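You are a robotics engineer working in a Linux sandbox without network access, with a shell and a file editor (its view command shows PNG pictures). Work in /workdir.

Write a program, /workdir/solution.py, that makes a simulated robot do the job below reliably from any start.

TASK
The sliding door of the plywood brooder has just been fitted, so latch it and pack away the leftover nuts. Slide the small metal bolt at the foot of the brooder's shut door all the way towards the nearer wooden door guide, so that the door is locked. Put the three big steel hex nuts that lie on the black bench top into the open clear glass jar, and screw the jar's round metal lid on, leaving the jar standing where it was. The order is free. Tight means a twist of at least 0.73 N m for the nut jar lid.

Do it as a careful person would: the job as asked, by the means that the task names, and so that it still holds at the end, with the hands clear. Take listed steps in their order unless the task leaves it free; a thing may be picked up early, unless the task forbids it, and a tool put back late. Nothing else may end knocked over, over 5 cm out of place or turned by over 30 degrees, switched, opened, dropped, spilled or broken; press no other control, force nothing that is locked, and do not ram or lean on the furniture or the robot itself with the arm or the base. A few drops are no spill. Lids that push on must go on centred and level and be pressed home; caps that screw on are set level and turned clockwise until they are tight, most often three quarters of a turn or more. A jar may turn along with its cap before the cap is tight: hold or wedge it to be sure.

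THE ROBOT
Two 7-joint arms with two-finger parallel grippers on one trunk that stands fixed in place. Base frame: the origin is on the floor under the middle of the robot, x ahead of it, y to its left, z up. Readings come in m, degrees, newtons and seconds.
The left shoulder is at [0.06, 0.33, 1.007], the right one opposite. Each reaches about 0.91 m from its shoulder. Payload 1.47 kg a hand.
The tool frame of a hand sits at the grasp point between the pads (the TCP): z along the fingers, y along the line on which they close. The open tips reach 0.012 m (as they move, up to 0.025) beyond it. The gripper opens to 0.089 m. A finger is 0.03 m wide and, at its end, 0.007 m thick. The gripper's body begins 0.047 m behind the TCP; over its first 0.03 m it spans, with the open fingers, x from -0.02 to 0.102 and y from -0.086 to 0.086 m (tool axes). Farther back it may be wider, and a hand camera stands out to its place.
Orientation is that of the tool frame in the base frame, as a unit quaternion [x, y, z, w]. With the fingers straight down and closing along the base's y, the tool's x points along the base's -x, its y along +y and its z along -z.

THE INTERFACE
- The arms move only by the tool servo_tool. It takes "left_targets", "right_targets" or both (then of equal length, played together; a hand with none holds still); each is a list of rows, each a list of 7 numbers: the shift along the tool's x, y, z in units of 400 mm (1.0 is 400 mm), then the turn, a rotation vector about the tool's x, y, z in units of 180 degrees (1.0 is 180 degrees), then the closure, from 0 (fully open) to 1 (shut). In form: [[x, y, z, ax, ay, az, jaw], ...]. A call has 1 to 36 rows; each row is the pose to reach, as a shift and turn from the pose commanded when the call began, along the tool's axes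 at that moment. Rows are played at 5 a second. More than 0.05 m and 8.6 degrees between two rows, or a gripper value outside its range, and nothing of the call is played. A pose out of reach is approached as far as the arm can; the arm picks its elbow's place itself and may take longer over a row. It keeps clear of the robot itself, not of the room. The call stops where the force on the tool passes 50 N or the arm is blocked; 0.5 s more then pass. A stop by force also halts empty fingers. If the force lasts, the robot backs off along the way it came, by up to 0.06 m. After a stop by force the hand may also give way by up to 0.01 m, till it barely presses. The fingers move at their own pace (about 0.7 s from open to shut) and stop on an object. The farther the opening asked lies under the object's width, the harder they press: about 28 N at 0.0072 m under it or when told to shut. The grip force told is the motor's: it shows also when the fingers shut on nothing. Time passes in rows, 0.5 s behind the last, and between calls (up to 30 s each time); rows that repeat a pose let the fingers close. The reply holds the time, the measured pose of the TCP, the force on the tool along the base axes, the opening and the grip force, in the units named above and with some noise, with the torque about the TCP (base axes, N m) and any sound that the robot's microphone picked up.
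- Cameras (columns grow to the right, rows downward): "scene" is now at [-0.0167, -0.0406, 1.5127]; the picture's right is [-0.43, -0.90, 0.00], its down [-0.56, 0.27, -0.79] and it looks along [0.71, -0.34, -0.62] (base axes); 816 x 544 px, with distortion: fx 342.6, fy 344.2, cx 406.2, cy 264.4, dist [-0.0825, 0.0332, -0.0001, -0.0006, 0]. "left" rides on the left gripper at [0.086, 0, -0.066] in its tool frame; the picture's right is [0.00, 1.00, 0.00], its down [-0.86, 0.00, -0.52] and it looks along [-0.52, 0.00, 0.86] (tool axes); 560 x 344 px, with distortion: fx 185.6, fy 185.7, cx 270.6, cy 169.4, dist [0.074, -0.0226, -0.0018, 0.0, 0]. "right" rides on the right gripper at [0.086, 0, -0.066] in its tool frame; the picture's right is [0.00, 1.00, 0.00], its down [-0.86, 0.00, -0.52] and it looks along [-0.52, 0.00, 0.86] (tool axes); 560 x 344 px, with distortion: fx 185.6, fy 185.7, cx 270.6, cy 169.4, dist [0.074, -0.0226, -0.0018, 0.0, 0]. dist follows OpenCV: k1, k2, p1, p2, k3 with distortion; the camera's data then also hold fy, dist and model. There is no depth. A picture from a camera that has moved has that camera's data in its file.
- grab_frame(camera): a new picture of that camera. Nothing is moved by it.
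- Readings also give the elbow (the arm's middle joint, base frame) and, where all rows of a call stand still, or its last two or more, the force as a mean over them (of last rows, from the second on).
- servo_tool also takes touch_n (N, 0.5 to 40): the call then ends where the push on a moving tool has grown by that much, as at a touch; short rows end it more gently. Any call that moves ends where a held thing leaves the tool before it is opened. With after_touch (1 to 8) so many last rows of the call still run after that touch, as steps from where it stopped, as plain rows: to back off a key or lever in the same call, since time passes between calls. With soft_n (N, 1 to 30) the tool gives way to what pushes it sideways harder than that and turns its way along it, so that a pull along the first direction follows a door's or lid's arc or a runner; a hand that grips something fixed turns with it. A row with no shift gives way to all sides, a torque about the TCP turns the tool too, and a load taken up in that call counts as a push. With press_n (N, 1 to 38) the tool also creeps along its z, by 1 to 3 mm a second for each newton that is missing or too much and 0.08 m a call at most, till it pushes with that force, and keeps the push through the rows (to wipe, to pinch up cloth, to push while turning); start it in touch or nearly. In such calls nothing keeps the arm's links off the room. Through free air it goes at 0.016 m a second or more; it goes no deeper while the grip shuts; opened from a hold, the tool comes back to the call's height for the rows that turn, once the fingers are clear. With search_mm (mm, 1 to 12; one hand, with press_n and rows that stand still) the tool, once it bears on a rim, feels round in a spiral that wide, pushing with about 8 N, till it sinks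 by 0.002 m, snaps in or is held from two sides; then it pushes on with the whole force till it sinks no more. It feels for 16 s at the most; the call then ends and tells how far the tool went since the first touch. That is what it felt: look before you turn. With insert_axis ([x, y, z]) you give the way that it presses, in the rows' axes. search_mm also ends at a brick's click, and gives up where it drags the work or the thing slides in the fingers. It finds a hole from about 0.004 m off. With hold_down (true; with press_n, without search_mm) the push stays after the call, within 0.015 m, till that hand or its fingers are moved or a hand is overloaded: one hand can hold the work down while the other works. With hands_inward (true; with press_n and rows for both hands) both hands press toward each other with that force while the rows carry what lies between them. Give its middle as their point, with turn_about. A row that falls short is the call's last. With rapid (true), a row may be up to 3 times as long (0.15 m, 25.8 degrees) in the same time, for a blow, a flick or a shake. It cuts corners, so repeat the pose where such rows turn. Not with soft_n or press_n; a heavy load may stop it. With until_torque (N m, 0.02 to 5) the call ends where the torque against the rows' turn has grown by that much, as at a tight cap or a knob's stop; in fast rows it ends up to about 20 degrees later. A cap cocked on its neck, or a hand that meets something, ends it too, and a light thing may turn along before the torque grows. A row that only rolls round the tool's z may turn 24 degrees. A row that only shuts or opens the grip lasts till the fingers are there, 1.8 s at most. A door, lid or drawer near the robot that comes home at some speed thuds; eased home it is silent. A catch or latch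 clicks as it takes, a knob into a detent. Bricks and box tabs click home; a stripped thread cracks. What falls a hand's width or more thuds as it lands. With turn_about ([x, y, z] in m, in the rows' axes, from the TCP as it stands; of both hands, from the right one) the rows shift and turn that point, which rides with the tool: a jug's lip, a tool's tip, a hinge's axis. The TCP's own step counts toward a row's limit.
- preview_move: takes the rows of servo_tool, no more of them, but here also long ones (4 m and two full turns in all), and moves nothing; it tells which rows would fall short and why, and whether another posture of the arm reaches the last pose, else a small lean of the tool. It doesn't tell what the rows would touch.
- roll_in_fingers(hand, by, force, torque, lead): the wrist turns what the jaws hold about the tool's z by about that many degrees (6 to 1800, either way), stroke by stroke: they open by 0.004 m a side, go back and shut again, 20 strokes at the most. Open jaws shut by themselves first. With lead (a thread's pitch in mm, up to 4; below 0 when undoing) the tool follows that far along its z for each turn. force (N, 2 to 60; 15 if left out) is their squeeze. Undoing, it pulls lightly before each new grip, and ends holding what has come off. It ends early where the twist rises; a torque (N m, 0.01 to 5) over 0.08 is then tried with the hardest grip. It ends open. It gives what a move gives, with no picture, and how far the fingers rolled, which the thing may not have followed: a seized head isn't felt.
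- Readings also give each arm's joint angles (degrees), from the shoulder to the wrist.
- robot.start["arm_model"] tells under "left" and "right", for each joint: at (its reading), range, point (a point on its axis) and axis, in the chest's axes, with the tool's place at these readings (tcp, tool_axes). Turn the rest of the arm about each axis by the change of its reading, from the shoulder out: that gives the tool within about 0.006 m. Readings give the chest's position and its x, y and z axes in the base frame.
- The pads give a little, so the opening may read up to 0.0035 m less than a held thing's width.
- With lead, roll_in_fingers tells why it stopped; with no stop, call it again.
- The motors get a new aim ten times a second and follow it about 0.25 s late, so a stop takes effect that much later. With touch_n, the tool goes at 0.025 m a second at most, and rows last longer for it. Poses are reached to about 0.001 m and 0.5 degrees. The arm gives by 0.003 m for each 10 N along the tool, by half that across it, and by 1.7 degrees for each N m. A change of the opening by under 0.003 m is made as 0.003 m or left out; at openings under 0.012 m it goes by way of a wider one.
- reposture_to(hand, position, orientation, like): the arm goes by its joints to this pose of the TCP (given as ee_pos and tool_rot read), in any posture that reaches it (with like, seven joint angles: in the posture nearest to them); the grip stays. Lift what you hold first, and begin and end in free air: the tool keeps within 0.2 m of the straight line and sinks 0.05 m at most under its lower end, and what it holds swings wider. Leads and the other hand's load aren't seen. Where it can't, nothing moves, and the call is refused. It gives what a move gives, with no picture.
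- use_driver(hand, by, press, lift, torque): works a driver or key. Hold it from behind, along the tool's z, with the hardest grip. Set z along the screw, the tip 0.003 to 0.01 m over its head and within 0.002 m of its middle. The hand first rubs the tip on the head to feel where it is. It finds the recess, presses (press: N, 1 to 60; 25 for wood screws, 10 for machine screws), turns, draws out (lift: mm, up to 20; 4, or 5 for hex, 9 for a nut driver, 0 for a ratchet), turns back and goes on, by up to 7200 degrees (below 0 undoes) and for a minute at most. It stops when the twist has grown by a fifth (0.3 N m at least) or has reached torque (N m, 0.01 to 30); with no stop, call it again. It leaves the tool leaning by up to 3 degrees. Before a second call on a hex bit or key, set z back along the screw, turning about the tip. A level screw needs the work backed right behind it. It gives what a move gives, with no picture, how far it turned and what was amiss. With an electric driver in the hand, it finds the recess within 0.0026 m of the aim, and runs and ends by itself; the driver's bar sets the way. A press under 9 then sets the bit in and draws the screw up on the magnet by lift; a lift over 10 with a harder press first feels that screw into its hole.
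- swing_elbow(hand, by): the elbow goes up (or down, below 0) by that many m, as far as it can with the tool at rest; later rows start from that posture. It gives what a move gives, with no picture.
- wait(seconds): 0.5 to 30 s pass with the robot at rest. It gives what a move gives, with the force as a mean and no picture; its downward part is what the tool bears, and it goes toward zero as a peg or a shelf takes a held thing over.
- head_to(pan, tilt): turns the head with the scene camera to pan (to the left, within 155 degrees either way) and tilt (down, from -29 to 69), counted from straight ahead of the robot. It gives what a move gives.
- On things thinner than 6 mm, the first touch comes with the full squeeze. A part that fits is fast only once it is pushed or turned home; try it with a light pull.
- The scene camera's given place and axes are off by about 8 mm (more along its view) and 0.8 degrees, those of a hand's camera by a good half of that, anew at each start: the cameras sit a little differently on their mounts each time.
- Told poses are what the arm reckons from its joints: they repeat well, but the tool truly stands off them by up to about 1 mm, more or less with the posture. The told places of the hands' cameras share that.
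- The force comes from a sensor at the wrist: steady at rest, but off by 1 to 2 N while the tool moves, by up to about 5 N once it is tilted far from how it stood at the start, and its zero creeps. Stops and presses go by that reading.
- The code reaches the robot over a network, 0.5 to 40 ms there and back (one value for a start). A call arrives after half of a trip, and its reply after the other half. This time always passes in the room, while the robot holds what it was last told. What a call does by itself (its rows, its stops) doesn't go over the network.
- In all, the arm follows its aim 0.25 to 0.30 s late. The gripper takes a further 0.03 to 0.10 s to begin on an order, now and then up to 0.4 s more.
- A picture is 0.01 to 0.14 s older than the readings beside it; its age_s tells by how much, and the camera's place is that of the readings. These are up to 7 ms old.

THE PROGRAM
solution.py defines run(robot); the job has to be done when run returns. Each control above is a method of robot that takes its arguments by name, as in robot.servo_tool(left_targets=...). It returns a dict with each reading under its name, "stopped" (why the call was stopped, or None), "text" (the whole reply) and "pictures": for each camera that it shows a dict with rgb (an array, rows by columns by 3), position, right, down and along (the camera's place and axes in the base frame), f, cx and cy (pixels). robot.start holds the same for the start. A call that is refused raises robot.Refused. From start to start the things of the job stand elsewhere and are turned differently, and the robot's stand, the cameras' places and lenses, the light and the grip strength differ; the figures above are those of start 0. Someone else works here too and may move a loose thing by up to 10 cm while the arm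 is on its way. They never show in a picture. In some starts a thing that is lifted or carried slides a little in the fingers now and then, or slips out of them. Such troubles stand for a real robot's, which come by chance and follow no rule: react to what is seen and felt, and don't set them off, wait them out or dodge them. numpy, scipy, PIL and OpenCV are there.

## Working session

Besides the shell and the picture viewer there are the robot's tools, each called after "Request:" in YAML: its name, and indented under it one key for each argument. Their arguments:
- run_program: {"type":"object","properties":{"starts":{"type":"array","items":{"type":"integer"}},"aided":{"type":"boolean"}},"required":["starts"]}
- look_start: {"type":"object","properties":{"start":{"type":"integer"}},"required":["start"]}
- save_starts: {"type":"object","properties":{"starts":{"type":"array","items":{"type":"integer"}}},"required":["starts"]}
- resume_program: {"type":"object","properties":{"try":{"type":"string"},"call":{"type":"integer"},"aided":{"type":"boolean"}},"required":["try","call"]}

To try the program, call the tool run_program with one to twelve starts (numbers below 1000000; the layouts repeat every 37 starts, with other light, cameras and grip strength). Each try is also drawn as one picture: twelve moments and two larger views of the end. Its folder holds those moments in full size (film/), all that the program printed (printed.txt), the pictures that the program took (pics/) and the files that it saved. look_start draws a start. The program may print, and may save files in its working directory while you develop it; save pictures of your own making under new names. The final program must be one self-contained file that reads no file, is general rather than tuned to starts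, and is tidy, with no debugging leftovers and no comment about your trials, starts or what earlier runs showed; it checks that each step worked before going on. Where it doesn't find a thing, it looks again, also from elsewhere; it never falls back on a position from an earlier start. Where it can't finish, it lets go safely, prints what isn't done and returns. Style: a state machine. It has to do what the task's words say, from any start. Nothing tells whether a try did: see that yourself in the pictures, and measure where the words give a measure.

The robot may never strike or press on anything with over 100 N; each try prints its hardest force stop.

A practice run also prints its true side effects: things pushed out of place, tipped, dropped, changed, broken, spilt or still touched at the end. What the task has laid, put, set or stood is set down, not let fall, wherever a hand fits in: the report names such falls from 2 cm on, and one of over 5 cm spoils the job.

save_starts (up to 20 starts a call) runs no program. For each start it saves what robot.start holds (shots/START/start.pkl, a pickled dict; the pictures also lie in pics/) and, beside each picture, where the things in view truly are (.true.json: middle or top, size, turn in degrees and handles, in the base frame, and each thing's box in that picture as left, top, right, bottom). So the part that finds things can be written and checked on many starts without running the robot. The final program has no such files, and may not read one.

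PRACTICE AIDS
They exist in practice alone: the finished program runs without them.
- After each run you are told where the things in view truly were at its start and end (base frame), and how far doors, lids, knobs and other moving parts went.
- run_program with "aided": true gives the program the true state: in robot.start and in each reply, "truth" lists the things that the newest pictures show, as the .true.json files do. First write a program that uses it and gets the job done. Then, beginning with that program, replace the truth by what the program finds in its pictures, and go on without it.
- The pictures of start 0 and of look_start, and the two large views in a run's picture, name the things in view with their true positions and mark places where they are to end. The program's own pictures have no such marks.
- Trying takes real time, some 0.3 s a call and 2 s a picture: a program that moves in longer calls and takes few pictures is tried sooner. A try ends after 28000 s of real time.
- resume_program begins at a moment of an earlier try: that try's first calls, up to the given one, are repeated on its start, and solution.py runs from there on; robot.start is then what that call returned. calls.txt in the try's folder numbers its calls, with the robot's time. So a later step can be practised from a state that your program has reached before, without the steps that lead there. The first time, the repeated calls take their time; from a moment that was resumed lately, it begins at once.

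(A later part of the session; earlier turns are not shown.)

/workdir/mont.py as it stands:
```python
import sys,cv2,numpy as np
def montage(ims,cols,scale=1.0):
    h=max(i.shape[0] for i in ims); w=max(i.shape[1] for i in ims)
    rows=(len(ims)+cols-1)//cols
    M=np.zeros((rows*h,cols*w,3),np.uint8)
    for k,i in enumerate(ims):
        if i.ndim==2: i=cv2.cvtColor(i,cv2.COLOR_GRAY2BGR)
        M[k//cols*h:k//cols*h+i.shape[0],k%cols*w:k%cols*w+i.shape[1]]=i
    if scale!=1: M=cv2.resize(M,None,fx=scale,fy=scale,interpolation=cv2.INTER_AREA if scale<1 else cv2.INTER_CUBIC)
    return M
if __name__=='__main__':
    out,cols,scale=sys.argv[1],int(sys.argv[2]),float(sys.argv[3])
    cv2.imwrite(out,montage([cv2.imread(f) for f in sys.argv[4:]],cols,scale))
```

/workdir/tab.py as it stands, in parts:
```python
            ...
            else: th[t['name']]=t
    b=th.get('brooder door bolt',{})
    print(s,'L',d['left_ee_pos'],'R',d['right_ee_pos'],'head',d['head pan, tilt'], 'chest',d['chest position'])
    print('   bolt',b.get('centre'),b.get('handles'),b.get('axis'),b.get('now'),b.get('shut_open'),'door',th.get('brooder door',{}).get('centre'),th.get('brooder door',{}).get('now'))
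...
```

View /workdir/v/a.png

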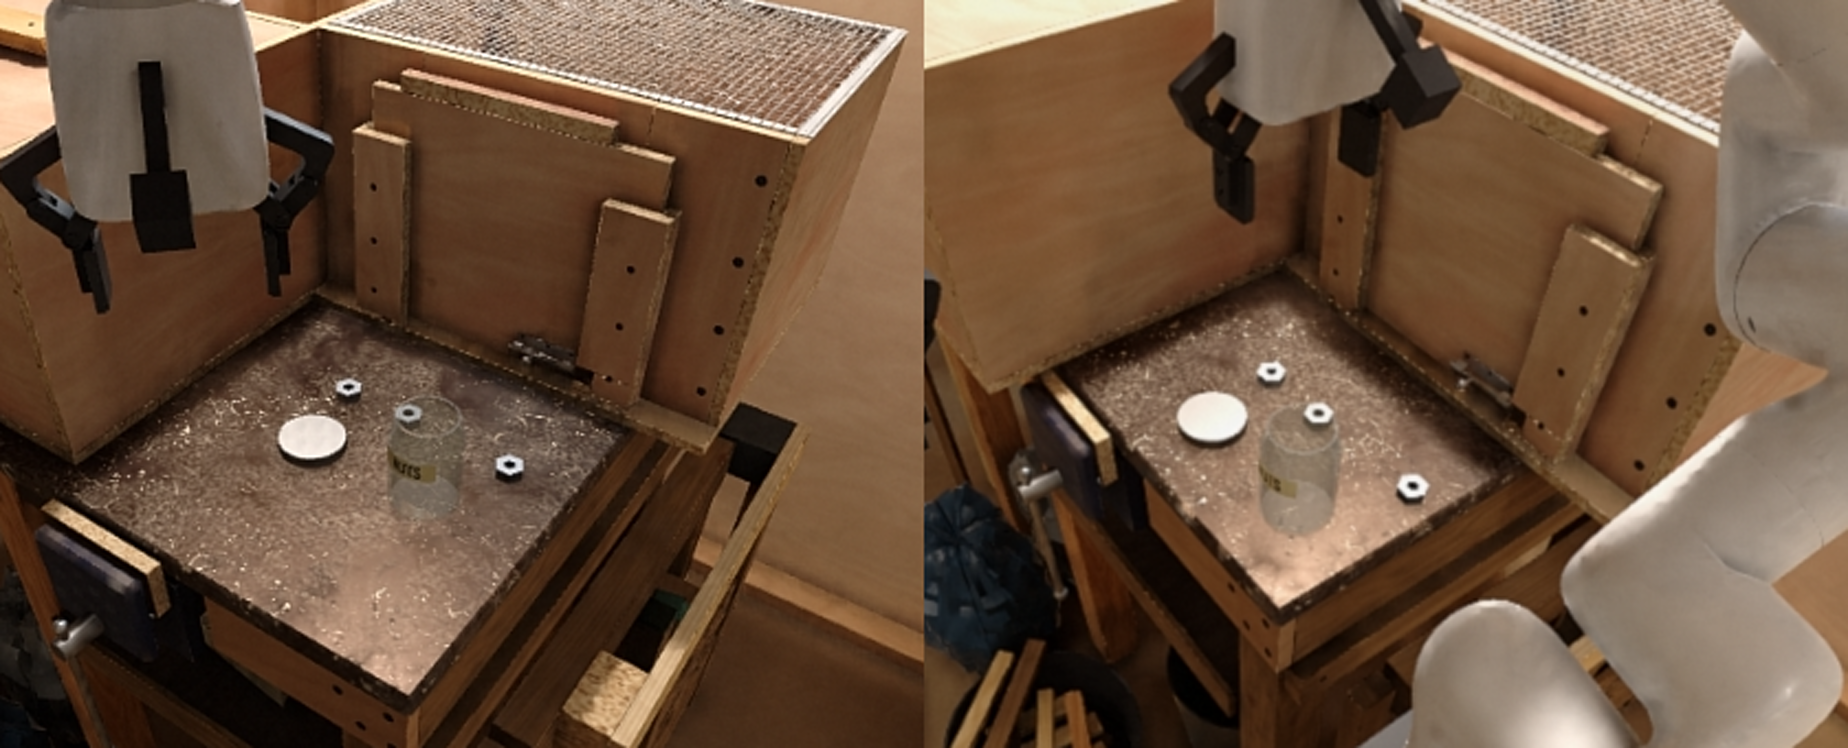

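View /workdir/v/b.png

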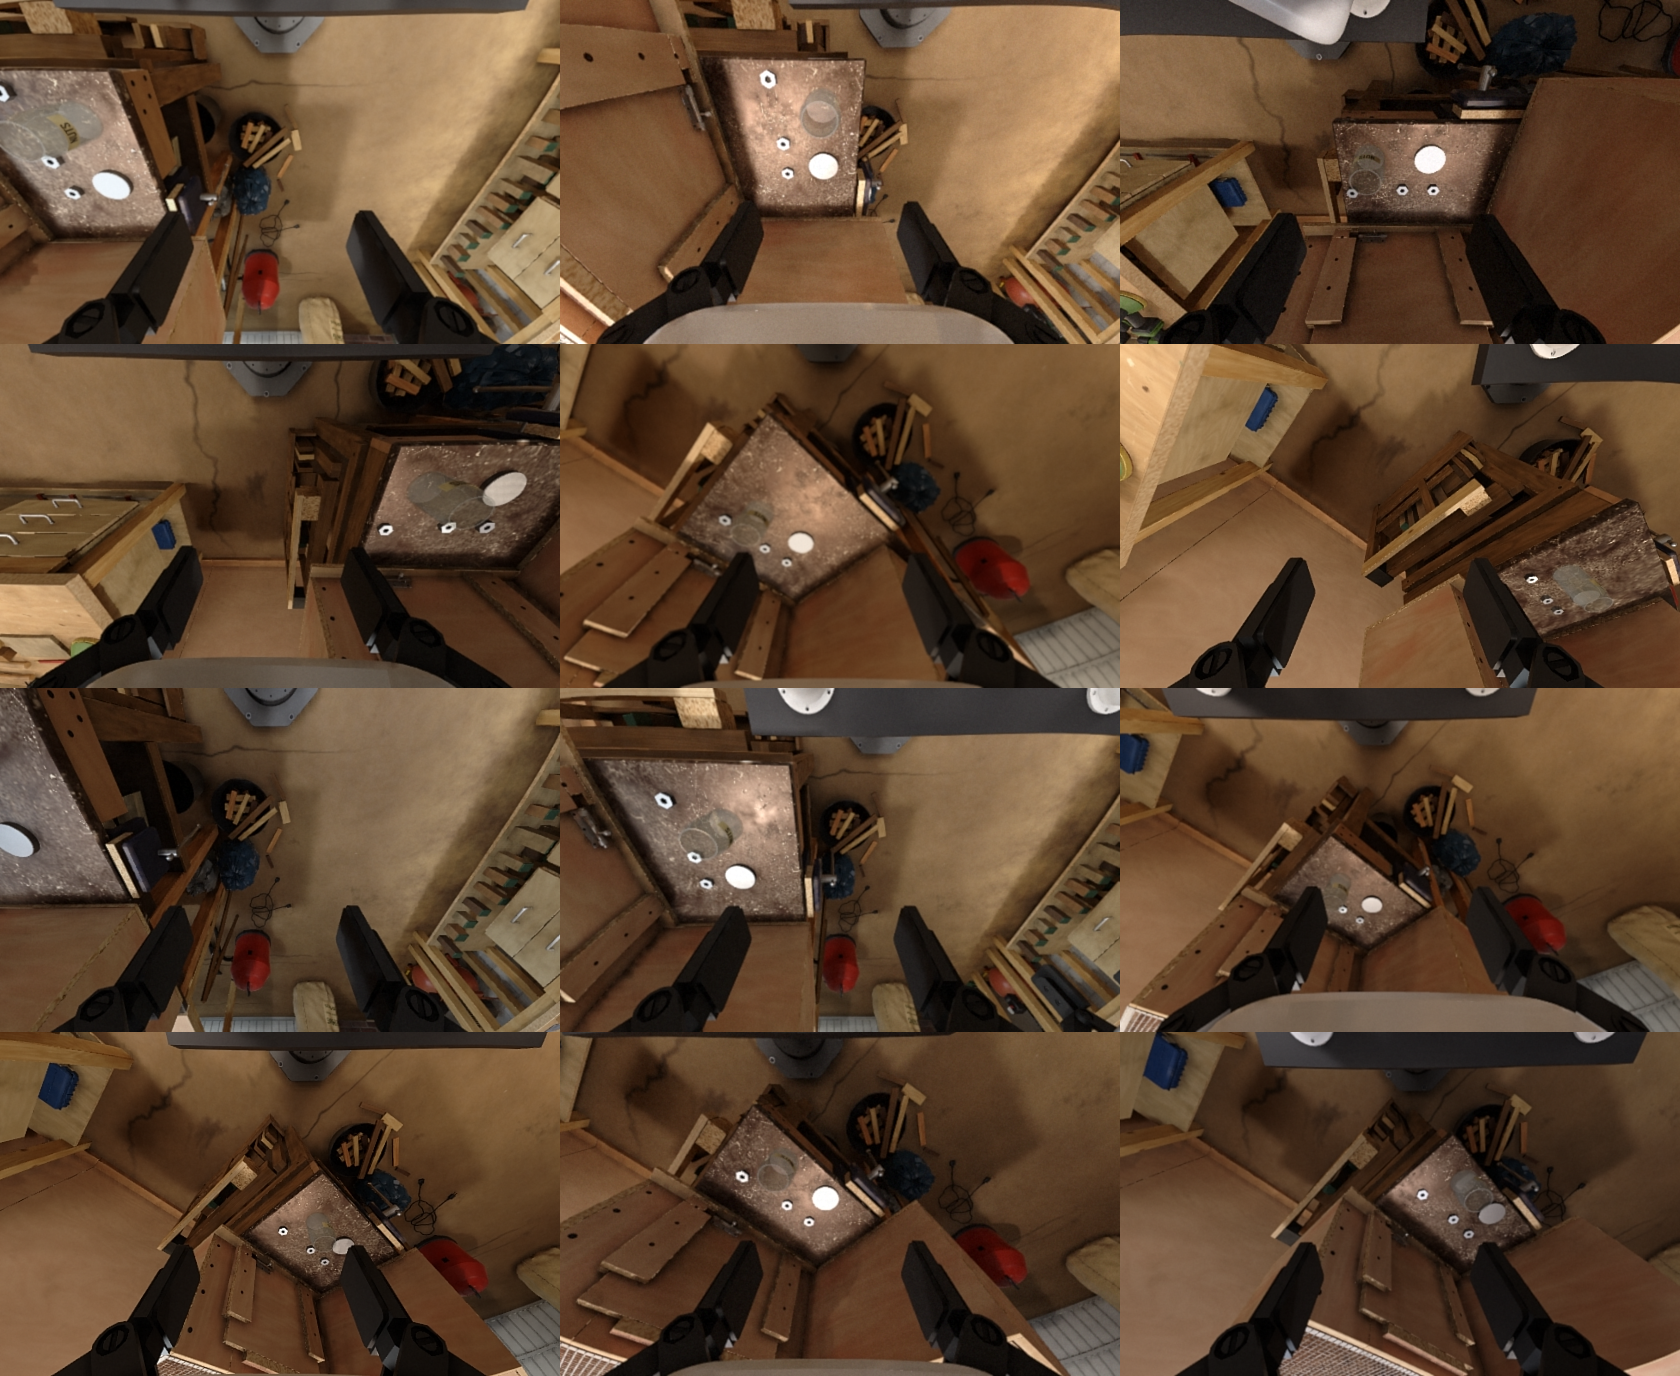

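```bash
cd /workdir; cat > dev.py <<'E'
import json,pickle,numpy as np,cv2,os
from mont import montage
def load_start(s): return pickle.load(open(f'shots/{s%37}/start.pkl','rb'))
def things(s):
    th={'nuts':[]}
    for c in ['scene','left','right']:
        for t in json.load(open(f'shots/{s%37}/pics/000_{c}.true.json'))['things']:
            if 'hex nut' in t['name']:
                if t['centre'] not in th['nuts']: th['nuts'].append(t['centre'])
            else: th[t['name']]=t
    return th
def room(s):
    th=things(s); b=th['brooder door bolt']
    a=np.array(b['axis']); a/=np.linalg.norm(a)
    R=np.column_stack([a,np.cross([0,0,1],a),[0,0,1]])
    o=np.array(b['centre']); o[2]=0
    return o,R
def proj(c,P):
    P=np.asarray(P,float)-np.array(c['position'])
    x=P@np.array(c['right']);y=P@np.array(c['down']);z=P@np.array(c['along'])
    z=np.where(z<1e-3,np.nan,z)
    x=x/z;y=y/z
    k1,k2,p1,p2,k3=c['dist'];r2=x*x+y*y
    r2=np.where(r2>3.6,np.nan,r2)
    g=1+k1*r2+k2*r2*r2+k3*r2**3
    xd=x*g+2*p1*x*y+p2*(r2+2*x*x); yd=y*g+p1*(r2+2*y*y)+2*p2*x*y
    return np.stack([c['f']*xd+c['cx'],c['fy']*yd+c['cy']],-1)
def rect(c,o,u,v,ur,vr,res):
    U,V=np.meshgrid(np.arange(ur[0],ur[1],res*np.sign(ur[1]-ur[0])),np.arange(vr[0],vr[1],res*np.sign(vr[1]-vr[0])))
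    uv=np.nan_to_num(proj(c,o+U[...,None]*u+V[...,None]*v),nan=-10).astype(np.float32)
    return cv2.remap(np.ascontiguousarray(c['rgb'][...,::-1]),uv[...,0],uv[...,1],cv2.INTER_CUBIC)
def grid(im,ur,vr,res,step=0.05):
    im=im.copy()
    for k in range(-40,40):
        t=k*step
        x=int(round((t-ur[0])/res*np.sign(ur[1]-ur[0]))); y=int(round((t-vr[0])/res*np.sign(vr[1]-vr[0])))
        if 0<=x<im.shape[1]: im[::4,x]=(0,255,0); cv2.putText(im,f'{t*100:.0f}',(x+1,10),0,0.35,(0,255,255),1)
        if 0<=y<im.shape[0]: im[y,::4]=(0,255,0); cv2.putText(im,f'{t*100:.0f}',(1,y-1),0,0.35,(0,255,255),1)
    return im
def loadpic(f):
    c=json.load(open(f[:-4]+'.json')); c['rgb']=cv2.imread(f)[...,::-1].copy(); return c
E
python3 - <<'E'
from dev import *
ims=[]
for s in [4,5,8,14,19,34,0,13,21,9,12,15]:
    d=load_start(s);o,R=room(s)
    best=max(['left','right'],key=lambda c:-np.linalg.norm((np.array(d['pictures'][c]['position'])-(o+R@[0.05,0.25,0]))[:2]))
    ur,vr=(0.4,-0.25),(-0.1,0.55)
    im=grid(rect(d['pictures'][best],o+[0,0,0.88],R[:,0],R[:,1],ur,vr,0.0016),ur,vr,0.0016,0.1)
    cv2.putText(im,str(s),(20,30),0,0.7,(255,255,255),2)
    ims.append(im)
cv2.imwrite('v/a.png',montage(ims,4))
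E
```

```text
(no output)
```

View /workdir/v/a.png

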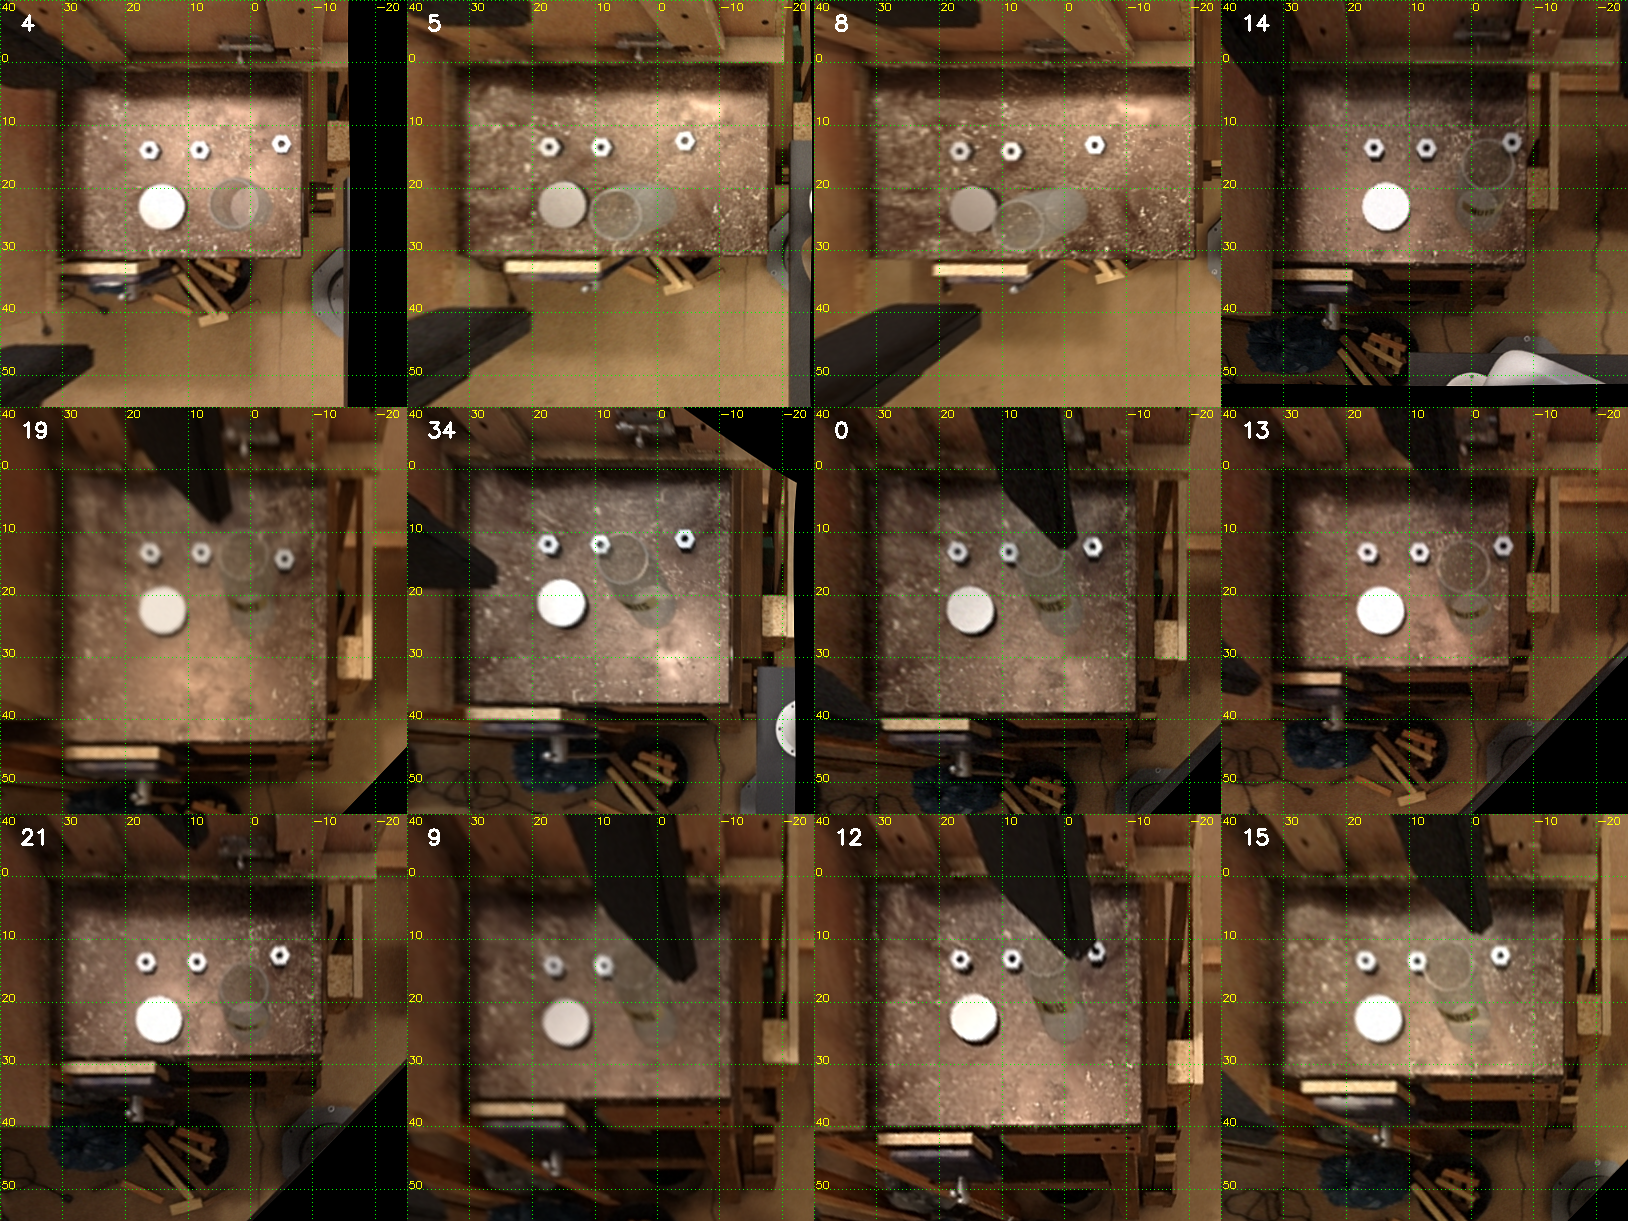

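```bash
cd /workdir; python3 - <<'E'
from dev import *
ims=[]
for s in [4,14,19,34,13,3]:
    d=load_start(s);o,R=room(s)
    ur,vr=(0.42,-0.28),(1.32,0.84)
    im=rect(d['pictures']['scene'],o+R@[0,-0.008,0],R[:,0],R[:,2],ur,vr,0.00125)
    for k in range(-6,30):
        t=k*0.05
        x=int(round((ur[0]-t)/0.00125)); y=int(round((vr[0]-t)/0.00125))
        if 0<=x<im.shape[1]: im[::6,x]=(0,255,0); cv2.putText(im,f'{t*100:.0f}',(x+1,10),0,0.35,(0,255,255),1)
        if 0<=y<im.shape[0]: im[y,::6]=(0,255,0); cv2.putText(im,f'{t*100:.0f}',(1,y-1),0,0.35,(0,255,255),1)
    cv2.putText(im,str(s),(30,40),0,0.7,(255,255,255),2)
    ims.append(im)
for s in [4,19,34]:
    d=load_start(s);o,R=room(s)
    ur,vr=(0.6,-0.1),(1.32,0.84)
    im=rect(d['pictures']['scene'],o+R@[0.325,0,0],R[:,1],R[:,2],ur,vr,0.00125)
    for k in range(-6,30):
        t=k*0.05
        x=int(round((ur[0]-t)/0.00125)); y=int(round((vr[0]-t)/0.00125))
        if 0<=x<im.shape[1]: im[::6,x]=(0,255,0); cv2.putText(im,f'{t*100:.0f}',(x+1,10),0,0.35,(0,255,255),1)
        if 0<=y<im.shape[0]: im[y,::6]=(0,255,0); cv2.putText(im,f'{t*100:.0f}',(1,y-1),0,0.35,(0,255,255),1)
    ims.append(im)
cv2.imwrite('v/a.png',montage(ims,3))
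E
```

```text
(no output)
```

View /workdir/v/a.png

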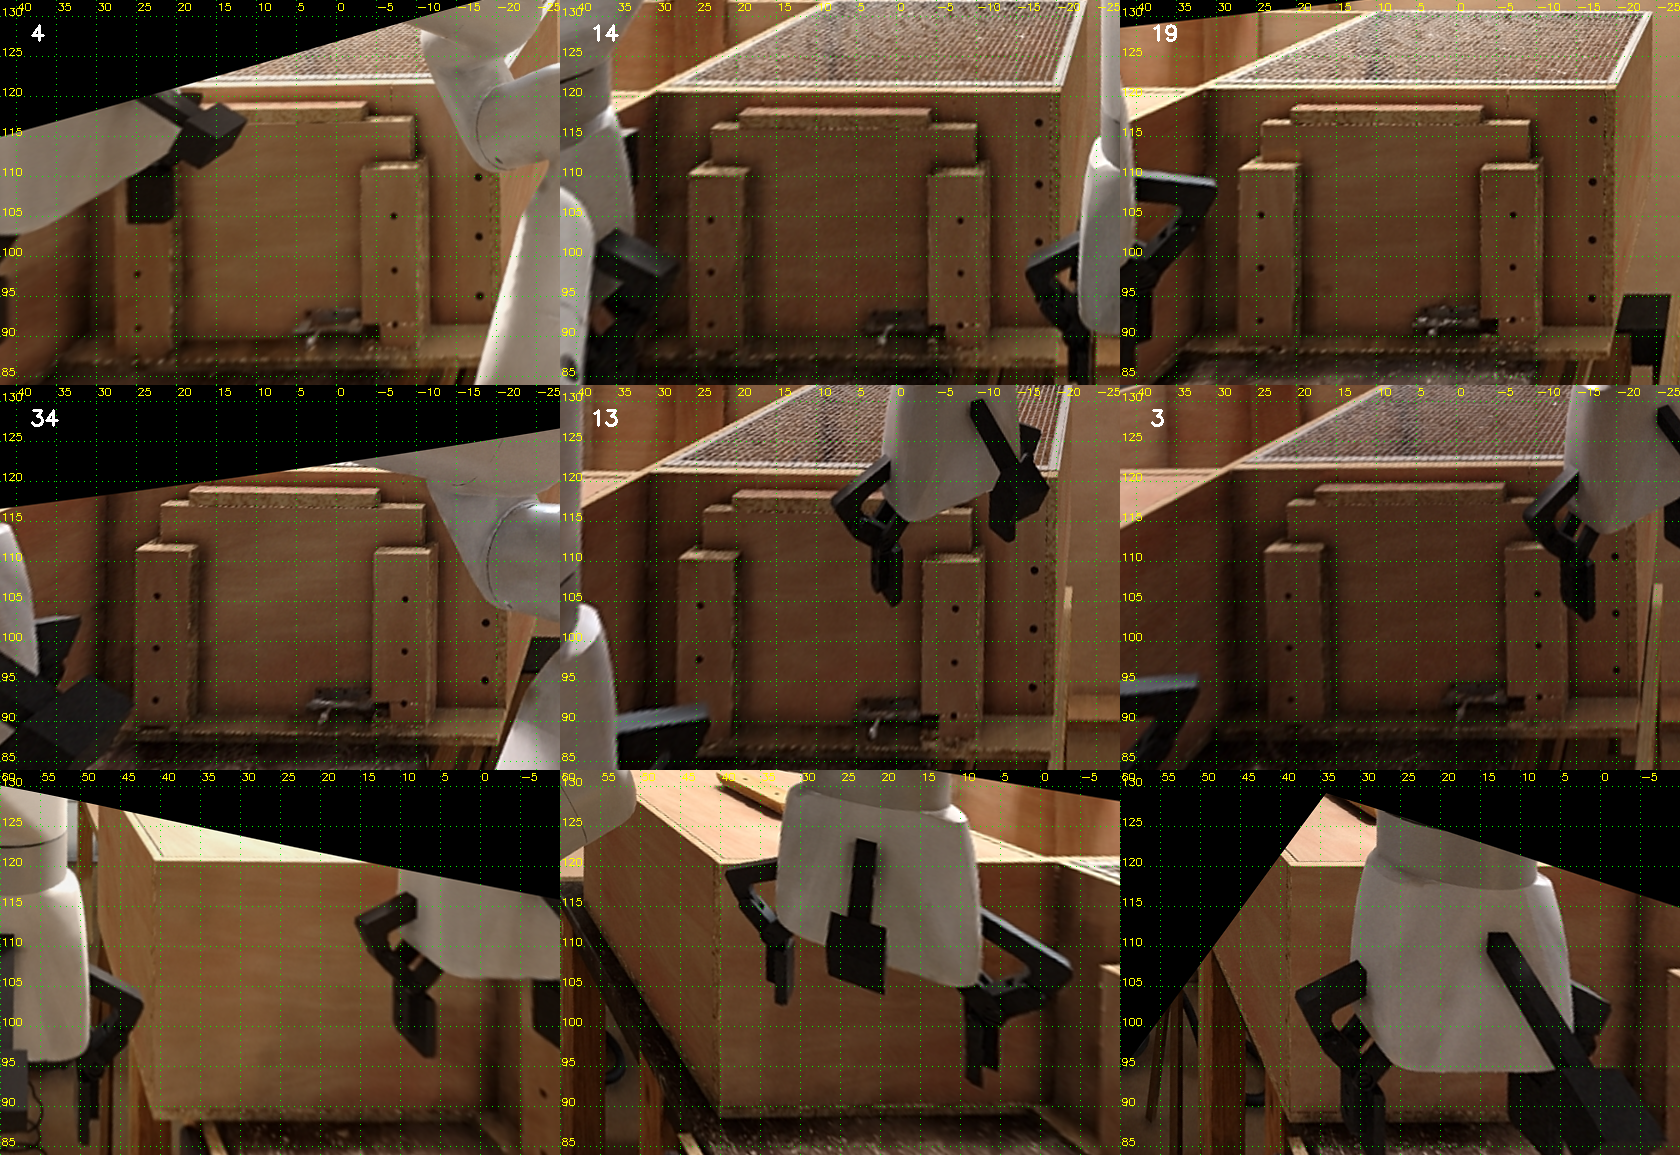

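```bash
cd /workdir; mkdir -p exp; cat > exp/base.py <<'E'
import numpy as np, pickle, cv2
from scipy.spatial.transform import Rotation as Rot
np.set_printoptions(precision=4,suppress=True,linewidth=200)
def unit(v): v=np.asarray(v,float); return v/np.linalg.norm(v)
def tool(z,xhint):
    z=unit(z); x=unit(np.asarray(xhint,float)-z*np.dot(xhint,z)); return np.column_stack([x,np.cross(z,x),z])
class X:
    def __init__(s,robot):
        s.r=robot; s.last=robot.start; s.jaw={h:float(np.clip(1-s.last[h+'_opening']/0.0887,0,1)) for h in('left','right')}; s.log=[]
        if 'truth' in robot.start: s.truth=robot.start['truth']
    def pose(s,h): return np.array(s.last[h+'_ee_pos']),Rot.from_quat(s.last[h+'_tool_rot']).as_matrix()
    def call(s,name,**k):
        r=getattr(s.r,name)(**k)
        if 'left_ee_pos' in r: s.last=r
        s.log.append((name,k,{a:b for a,b in r.items() if a!='pictures'}))
        return r
    def move(s,h,p=None,R=None,jaw=None,step=0.03,ang=8,hold=0,say=True,**kw):
        for it in range(4):
            p0,R0=s.pose(h)
            p=p0 if p is None else np.array(p,float); R=R0 if R is None else R
            d=R0.T@(p-p0); w=Rot.from_matrix(R0.T@R).as_rotvec()
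            n=int(max(1,np.ceil(np.linalg.norm(d)/step),np.ceil(np.degrees(np.linalg.norm(w))/ang)))
            if jaw is not None: s.jaw[h]=jaw
            rows=[list(d*k/n/0.4)+list(w*k/n/np.pi)+[s.jaw[h]] for k in range(1,n+1)]
            rows+= [rows[-1]]*hold
            r=s.call('servo_tool',**{h+'_targets':[[float(v) for v in x] for x in rows[:36]]},**kw)
            if len(rows)<=36 or r['stopped']: break
        p1,R1=s.pose(h)
        if say: print(h,'t',r['clock'],'p',p1,'err',np.round(np.linalg.norm(p1-p),4),np.round(np.degrees(Rot.from_matrix(R1.T@R).magnitude()),1),'F',r[h+'_force'],'T',r[h+'_torque'],'op',r[h+'_opening'],r[h+'_gripper_force'],'q',r[h+'_joint angles'],'stop',r['stopped'],'pics',list(r.get('pictures',{})))
        return r
    def pic(s,c):
        r=s.call('grab_frame',camera=c); return r['pictures'][c]
    def save(s): pickle.dump(s.log,open('log.pkl','wb'))
def roomframe(bolt,yaw):
    a=np.radians(yaw); R=np.array([[np.cos(a),-np.sin(a),0],[np.sin(a),np.cos(a),0],[0,0,1]])
    return np.array([bolt[0],bolt[1],0]),R
E
cat > exp/e1.py <<'E'
def run(robot):
    x=X(robot); o,W=roomframe((0.656,-0.257),45)
    P=lambda *a:o+W@np.array(a)
    T=lambda z,xh:W@tool(z,xh)
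    print(robot.start['truth'][:1] if 'truth' in robot.start else None)
    x.move('right',[0.25,-0.42,1.24])
    r=x.move('left',P(0.08,0.2,1.15),T([0,0,-1],[0,1,0])); print(r['text']); print(r.keys())
    r=robot.grab_frame(camera='left'); print(r.keys(), r['text'])
    x.move('left',P(0.08,0.2,1.08),T([0,-0.5,-0.86],[0,1,0])); x.pic('left')
    x.move('left',P(0.0,0.2,1.03),T([0,0,-1],[0,1,0])); x.pic('left')
    x.move('left',P(0.0,0.232,1.03),T([0,0,-1],[0,1,0])); x.pic('left')
    x.move('left',P(0.0,0.1,1.03),T([0,-0.4,-1],[0,1,0])); x.pic('left')
    x.move('left',P(0.02,0.05,0.96),T([0,-0.4,-1],[0,1,0])); x.pic('left')
    x.move('left',P(0.03,0.035,0.95),T([0,-0.4,-1],[0,1,0]),jaw=0.5); x.pic('left'); x.pic('scene')
    x.move('left',P(0.02,0.1,1.05),T([0,-0.4,-1],[0,1,0]),jaw=0)
    x.move('left',[0.33,0.0,1.15],tool([0,0,-1],[0,1,0]))
    x.move('right',[0.30,-0.3,1.15],tool([0,0,-1],[-1,0,0]))
    x.call('head_to',pan=0,tilt=45)
    x.move('left',[0.30,-0.04,1.2],tool([0.0,0,-1],[-1,0,0]))
    for j in [0,0.2,0.5,0.73,1]:
        x.move('left',jaw=j,hold=4); x.pic('scene'); x.pic('left')
    r=x.call('preview_move',left_targets=[[0,0,0.2,0,0,0,0],[-2,0,0.2,0,0,0,0]]); print(r)
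    x.save()
E
cat exp/base.py exp/e1.py > solution.py
```

```text
(no output)
```

Request:
run_program:
  starts: [0]
  aided: true

```text
start 0: the program ran to its end; ended at 32 s after 37 calls; force stops 0; side effects: none; picture: runs/003_start0/film.png
truly, at the start (base frame, m): brooder door bolt middle [0.656, -0.257, 0.916], slid to 0.022 (shut 0.0, open 0.022); m-sixteen hex nut middle [0.61, -0.101, 0.886], turned -135.0 degrees; nut jar middle [0.49, -0.094, 0.931], turned -135.0 degrees; m-sixteen hex nut middle [0.667, -0.044, 0.886], turned -135.0 degrees; m-sixteen hex nut middle [0.525, -0.2, 0.886], turned -135.0 degrees; nut jar lid middle [0.589, 0.005, 0.886], turned -135.0 degrees; vice jaw middle [0.521, 0.197, 0.821], slid to 0.096 (shut 0.0, open 0.1); brooder door middle [0.718, -0.222, 1.038], slid to -0.0 (shut 0.0, open 0.25)
truly, at the end (base frame, m): brooder door bolt middle [0.656, -0.257, 0.916], slid to 0.022 (shut 0.0, open 0.022); m-sixteen hex nut middle [0.61, -0.101, 0.886], turned -135.0 degrees; nut jar middle [0.49, -0.094, 0.931], turned -135.0 degrees; m-sixteen hex nut middle [0.667, -0.044, 0.886], turned -135.0 degrees; m-sixteen hex nut middle [0.525, -0.2, 0.886], turned -135.0 degrees; nut jar lid middle [0.589, 0.005, 0.886], turned -135.0 degrees; brooder door middle [0.718, -0.222, 1.038], slid to -0.0 (shut 0.0, open 0.25)
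truly, parts that move: brooder door bolt slides from 0 (shut) to 22 (open) mm: 22 at the start, 22 to 22 on the way, 22 at the end; vice jaw slides from 0 (shut) to 100 (open) mm: 96 at the start, 96 to 96 on the way, 96 at the end; brooder door slides from 0 (shut) to 250 (open) mm: -0 at the start, -0 to -0 on the way, -0 at the end; vice handle turns from 0 (shut) to 4500 (open) degrees: 4320 at the start, 4320 to 4320 on the way, 4320 at the end
 [ 0.3003 -0.0395  1.2   ] err 0.0006 0.3 F [0.3, 0.2, 0.6] T [-0.02, 0.03, -0.01] op 0.0887 0.0 q [-15.9, 34.5, 110.7, 77.3, -34.7, 111.9, -95.8] stop None pics []
left t 24.3 p [ 0.3001 -0.0395  1.2001] err 0.0002 0.2 F [-0.1, 0.1, 0.7] T [-0.02, -0.02, 0.0] op 0.0887 0.2 q [-15.9, 34.5, 110.7, 77.3, -34.7, 112.0, -95.8] stop None pics []
left t 26.2 p [ 0.3001 -0.0396  1.2001] err 0.0001 0.0 F [-0.2, 0.1, 0.7] T [-0.01, -0.03, 0.0] op 0.0708 0.1 q [-15.9, 34.5, 110.7, 77.3, -34.7, 112.0, -95.8] stop None pics []
left t 28.0 p [ 0.3001 -0.0395  1.2001] err 0.0001 0.0 F [-0.1, 0.1, 0.7] T [-0.01, -0.02, 0.0] op 0.0447 0.1 q [-15.9, 34.5, 110.7, 77.3, -34.7, 112.0, -95.8] stop None pics []
left t 29.7 p [ 0.3001 -0.0396  1.2001] err 0.0001 0.0 F [-0.2, 0.0, 0.7] T [0.01, -0.03, 0.0] op 0.0235 0.0 q [-15.9, 34.5, 110.7, 77.3, -34.7, 112.0, -95.8] stop None pics []
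left t 31.7 p [ 0.3001 -0.0396  1.2001] err 0.0 0.0 F [-0.2, 0.1, 0.7] T [0.0, -0.03, 0.0] op 0.0 22.7 q [-15.9, 34.5, 110.7, 77.3, -34.7, 112.0, -95.8] stop None pics []
{'stopped': None, 'text': 'left hand would fall short: row 2 (row 2: the arm is stretched; short by 0.548 m and 0.0 degrees; no clear posture reaches the last pose from here)', 'left hand would fall short': 'row 2 (row 2: the arm is stretched; short by 0.548 m and 0.0 degrees; no clear posture reaches the last pose from here)', 'truth': [{'name': 'brooder door bolt', 'centre': [0.656, -0.257, 0.916], 'handles': [[0.65, -0.241, 0.916]], 'moves': 'slides', 'axis': [0.71, 0.71, 0.0], 'now': 0.022, 'shut_open': [0.0, 0.022]}, {'name': 'm-sixteen hex nut', 'centre': [0.61, -0.101, 0.886], 'size': [0.03, 0.03, 0.013], 'yaw': -135.0, 'tilt': 0, 'foot_top_z': [0.88, 0.893]}, {'name': 'nut jar', 'centre': [0.49, -0.094, 0.931], 'size': [0.072, 0.072, 0.103], 'yaw': -135.0, 'tilt': 0, 'foot_top_z': [0.88, 0.983]}, {'name': 'm-sixteen hex nut', 'centre': [0.667, -0.044, 0.886], 'size': [0.03, 0.03, 0.013], 'yaw': -135.0, 'tilt': 0, 'foot_top_z': [0.88, 0.893]}, {'name': 'm-sixteen hex nut', 'centre': [0.525, -0.2, 0.886], 'size': [0.03, 0.03, 0.013], 'yaw': -135.0, 'tilt': 0, 'foot_top_z': [0.88, 0.893]}, {'name': 'nut jar lid', 'centre': [0.589, 0.005, 0.886], 'size': [0.073, 0.073, 0.013], 'yaw': -135.0, 'tilt': 0, 'foot_top_z': [0.88, 0.893]}, {'name': 'brooder door', 'centre': [0.718, -0.222, 1.038], 'handles': [[0.721, -0.225, 1.168]], 'moves': 'slides', 'axis': [0.0, 0.0, 1.0], 'now': -0.0, 'shut_open': [0.0, 0.25]}], 'pictures': {}}
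```

```bash
cd /workdir; ls runs/003_start0 runs/003_start0/pics | grep -v json | tr '\n' ' '; cut -c1-330 runs/003_start0/printed.txt | head -42; cat runs/003_start0/calls.txt | head -8 | cut -c1-200
```

```text
runs/003_start0: calls.txt film film.png log.pkl pics printed.txt solution.py  runs/003_start0/pics: 000_left.png 000_right.png 000_scene.png 003_left.png 006_left.png 008_left.png 010_left.png 012_left.png 015_left.png 017_left.png 018_scene.png 027_scene.png 028_left.png 030_scene.png 031_left.png 033_scene.png 034_left.png 036_scene.png 037_left.png 039_scene.png 040_left.png [{'name': 'brooder door bolt', 'centre': [0.656, -0.257, 0.916], 'handles': [[0.65, -0.241, 0.916]], 'moves': 'slides', 'axis': [0.71, 0.71, 0.0], 'now': 0.022, 'shut_open': [0.0, 0.022]}]
right t 2.0 p [ 0.25   -0.4206  1.2399] err 0.0006 0.3 F [-0.2, 0.3, -0.2] T [-0.03, -0.03, 0.0] op 0.0887 0.1 q [64.2, -56.6, -24.8, 98.9, -27.7, 131.5, -149.5] stop None pics []
left t 4.1 p [ 0.5205 -0.0414  1.1546] err 0.0538 9.1 F [-0.1, -0.2, 0.1] T [0.03, -0.01, 0.0] op 0.0887 0.1 q [37.0, 41.2, 6.5, 25.2, -4.6, 113.5, -175.8] stop None pics []
clock: 4.1
left_ee_pos: [0.5205, -0.0414, 1.1546]
left_tool_rot: [0.308, 0.951, -0.001, 0.001]
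left_force: [-0.1, -0.2, 0.1]
left_torque: [0.03, -0.01, 0.0]
left_opening: 0.0887
left_gripper_force: 0.1
left_joint angles: [37.0, 41.2, 6.5, 25.2, -4.6, 113.5, -175.8]
left_elbow: [0.242, 0.1848, 1.193]
left hand out of reach, approached as far as the arm can: row 8 (row 8: joint 7 at its end (1 is at the shoulder); short by 0.024 m and 4.0 degrees)
right_ee_pos: [0.2496, -0.4201, 1.2398]
right_tool_rot: [-0.001, 1.0, 0.0, -0.001]
right_force: [-0.1, -0.4, 0.1]
right_torque: [0.06, -0.01, -0.01]
right_opening: 0.0887
right_gripper_force: 0.0
right_joint angles: [64.2, -56.5, -24.7, 99.0, -27.7, 131.5, -149.4]
right_elbow: [-0.0151, -0.5359, 1.208]
left joints allow a turn about the tool's z of: [0.0, -360.0]
chest position: [0.0, -0.0001, 1.0069]
chest axes: [[1.0, 0.0, -0.0001], [0.0, 1.0, 0.0001], [0.0001, -0.0001, 1.0]]
head pan, tilt: [-25.5, 38.1]
dict_keys(['stopped', 'text', 'clock', 'left_ee_pos', 'left_tool_rot', 'left_force', 'left_torque', 'left_opening', 'left_gripper_force', 'left_joint angles', 'left_elbow', 'left hand out of reach, approached as far as the arm can', 'right_ee_pos', 'right_tool_rot', 'right_force', 'right_torque', 'right_opening', 'right_gripper_
dict_keys(['stopped', 'text', 'taken', 'truth', 'pictures']) taken
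left t 5.7 p [ 0.5705 -0.0588  1.0799] err 0.0007 0.3 F [-0.3, 0.0, 0.8] T [0.07, 0.03, 0.01] op 0.0887 0.0 q [-19.2, 20.1, 64.2, 96.9, -21.4, 44.8, -175.2] stop None pics []
left t 7.2 p [ 0.5152 -0.1156  1.0302] err 0.0007 0.3 F [-0.6, -0.1, 0.3] T [0.01, -0.07, -0.01] op 0.0887 0.1 q [19.5, 43.8, 49.7, 55.1, -31.9, 92.5, -166.9] stop None pics []
left t 8.1 p [ 0.491  -0.0924  1.0297] err 0.0011 0.2 F [-0.3, 0.1, 0.2] T [0.01, -0.04, 0.0] op 0.0887 0.1 q [10.8, 36.0, 53.1, 69.6, -28.0, 87.4, -165.7] stop None pics []
left t 10.0 p [ 0.5855 -0.1869  1.0301] err 0.0007 0.2 F [0.0, -0.1, 0.4] T [0.05, 0.03, 0.01] op 0.0887 0.1 q [19.8, 46.9, 48.1, 57.4, -38.5, 66.4, -165.0] stop None pics []
left t 11.1 p [ 0.6358 -0.2067  0.9621] err 0.0025 0.2 F [-0.2, 0.0, 0.8] T [0.04, 0.01, 0.02] op 0.0887 0.0 q [30.3, 63.9, 43.0, 33.6, -40.6, 68.7, -171.9] stop None pics []
left t 12.4 p [ 0.6429 -0.208   0.9535] err 0.0106 0.3 F [-0.3, -0.2, 0.4] T [0.06, -0.01, 0.02] op 0.0447 0.1 q [34.7, 69.2, 41.3, 22.7, -39.9, 71.6, -175.0] stop None pics []
left t 13.9 p [ 0.5989 -0.1723  1.0501] err 0.0006 0.3 F [0.0, -0.4, 0.5] T [0.09, 0.03, 0.02] op 0.0887 0.2 q [19.8, 46.6, 47.3, 53.7, -37.0, 69.0, -167.9] stop None pics []
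left t 16.8 p [ 0.331  -0.      1.1511] err 0.0015 0.3 F [0.4, 0.3, 0.1] T [-0.02, 0.05, 0.0] op 0.0887 0.1 q [-15.3, 58.9, 126.0, 89.6, -53.6, 120.6, -175.4] stop None pics []
right t 18.5 p [ 0.3003 -0.3002  1.1496] err 0.0005 0.3 F [0.0, -0.3, -0.1] T [0.04, 0.0, 0.0] op 0.0887 0.0 q [68.2, -54.0, -27.7, 119.8, -23.3, 109.4, -137.1] stop None pics []
left t 22.8 p [ 0.3003 -0.0395  1.2   ] err 0.0006 0.3 F [0.3, 0.2, 0.6] T [-0.02, 0.03, -0.01] op 0.0887 0.0 q [-15.9, 34.5, 110.7, 77.3, -34.7, 111.9, -95.8] stop None pics []
left t 24.3 p [ 0.3001 -0.0395  1.2001] err 0.0002 0.2 F [-0.1, 0.1, 0.7] T [-0.02, -0.02, 0.0] op 0.0887 0.2 q [-15.9, 34.5, 110.7, 77.3, -34.7, 112.0, -95.8] stop None pics []
left t 26.2 p [ 0.3001 -0.0396  1.2001] err 0.0001 0.0 F [-0.2, 0.1, 0.7] T [-0.01, -0.03, 0.0] op 0.0708 0.1 q [-15.9, 34.5, 110.7, 77.3, -34.7, 112.0, -95.8] stop None pics []
left t 28.0 p [ 0.3001 -0.0395  1.2001] err 0.0001 0.0 F [-0.1, 0.1, 0.7] T [-0.01, -0.02, 0.0] op 0.0447 0.1 q [-15.9, 34.5, 110.7, 77.3, -34.7, 112.0, -95.8] stop None pics []
left t 29.7 p [ 0.3001 -0.0396  1.2001] err 0.0001 0.0 F [-0.2, 0.0, 0.7] T [0.01, -0.03, 0.0] op 0.0235 0.0 q [-15.9, 34.5, 110.7, 77.3, -34.7, 112.0, -95.8] stop None pics []
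left t 31.7 p [ 0.3001 -0.0396  1.2001] err 0.0 0.0 F [-0.2, 0.1, 0.7] T [0.0, -0.03, 0.0] op 0.0 22.7 q [-15.9, 34.5, 110.7, 77.3, -34.7, 112.0, -95.8] stop None pics []
1 2.0 s servo_tool
2 4.1 s servo_tool
3 4.1 s grab_frame
4 5.7 s servo_tool
5 5.7 s grab_frame
6 7.2 s servo_tool
7 7.2 s grab_frame
8 8.1 s servo_tool
```

```bash
cd /workdir; P=runs/003_start0/pics; python3 mont.py v/a.png 2 1.5 $P/{003,006,008,010,012,017}_left.png; python3 - <<'E'
from dev import *
P='runs/003_start0/pics/'
ims=[cv2.imread(P+f'{k:03d}_scene.png')[130:400,310:520] for k in (27,30,33,36,39)]
cv2.imwrite('v/b.png',montage(ims,5,1.7))
E
```

```text
(no output)
```

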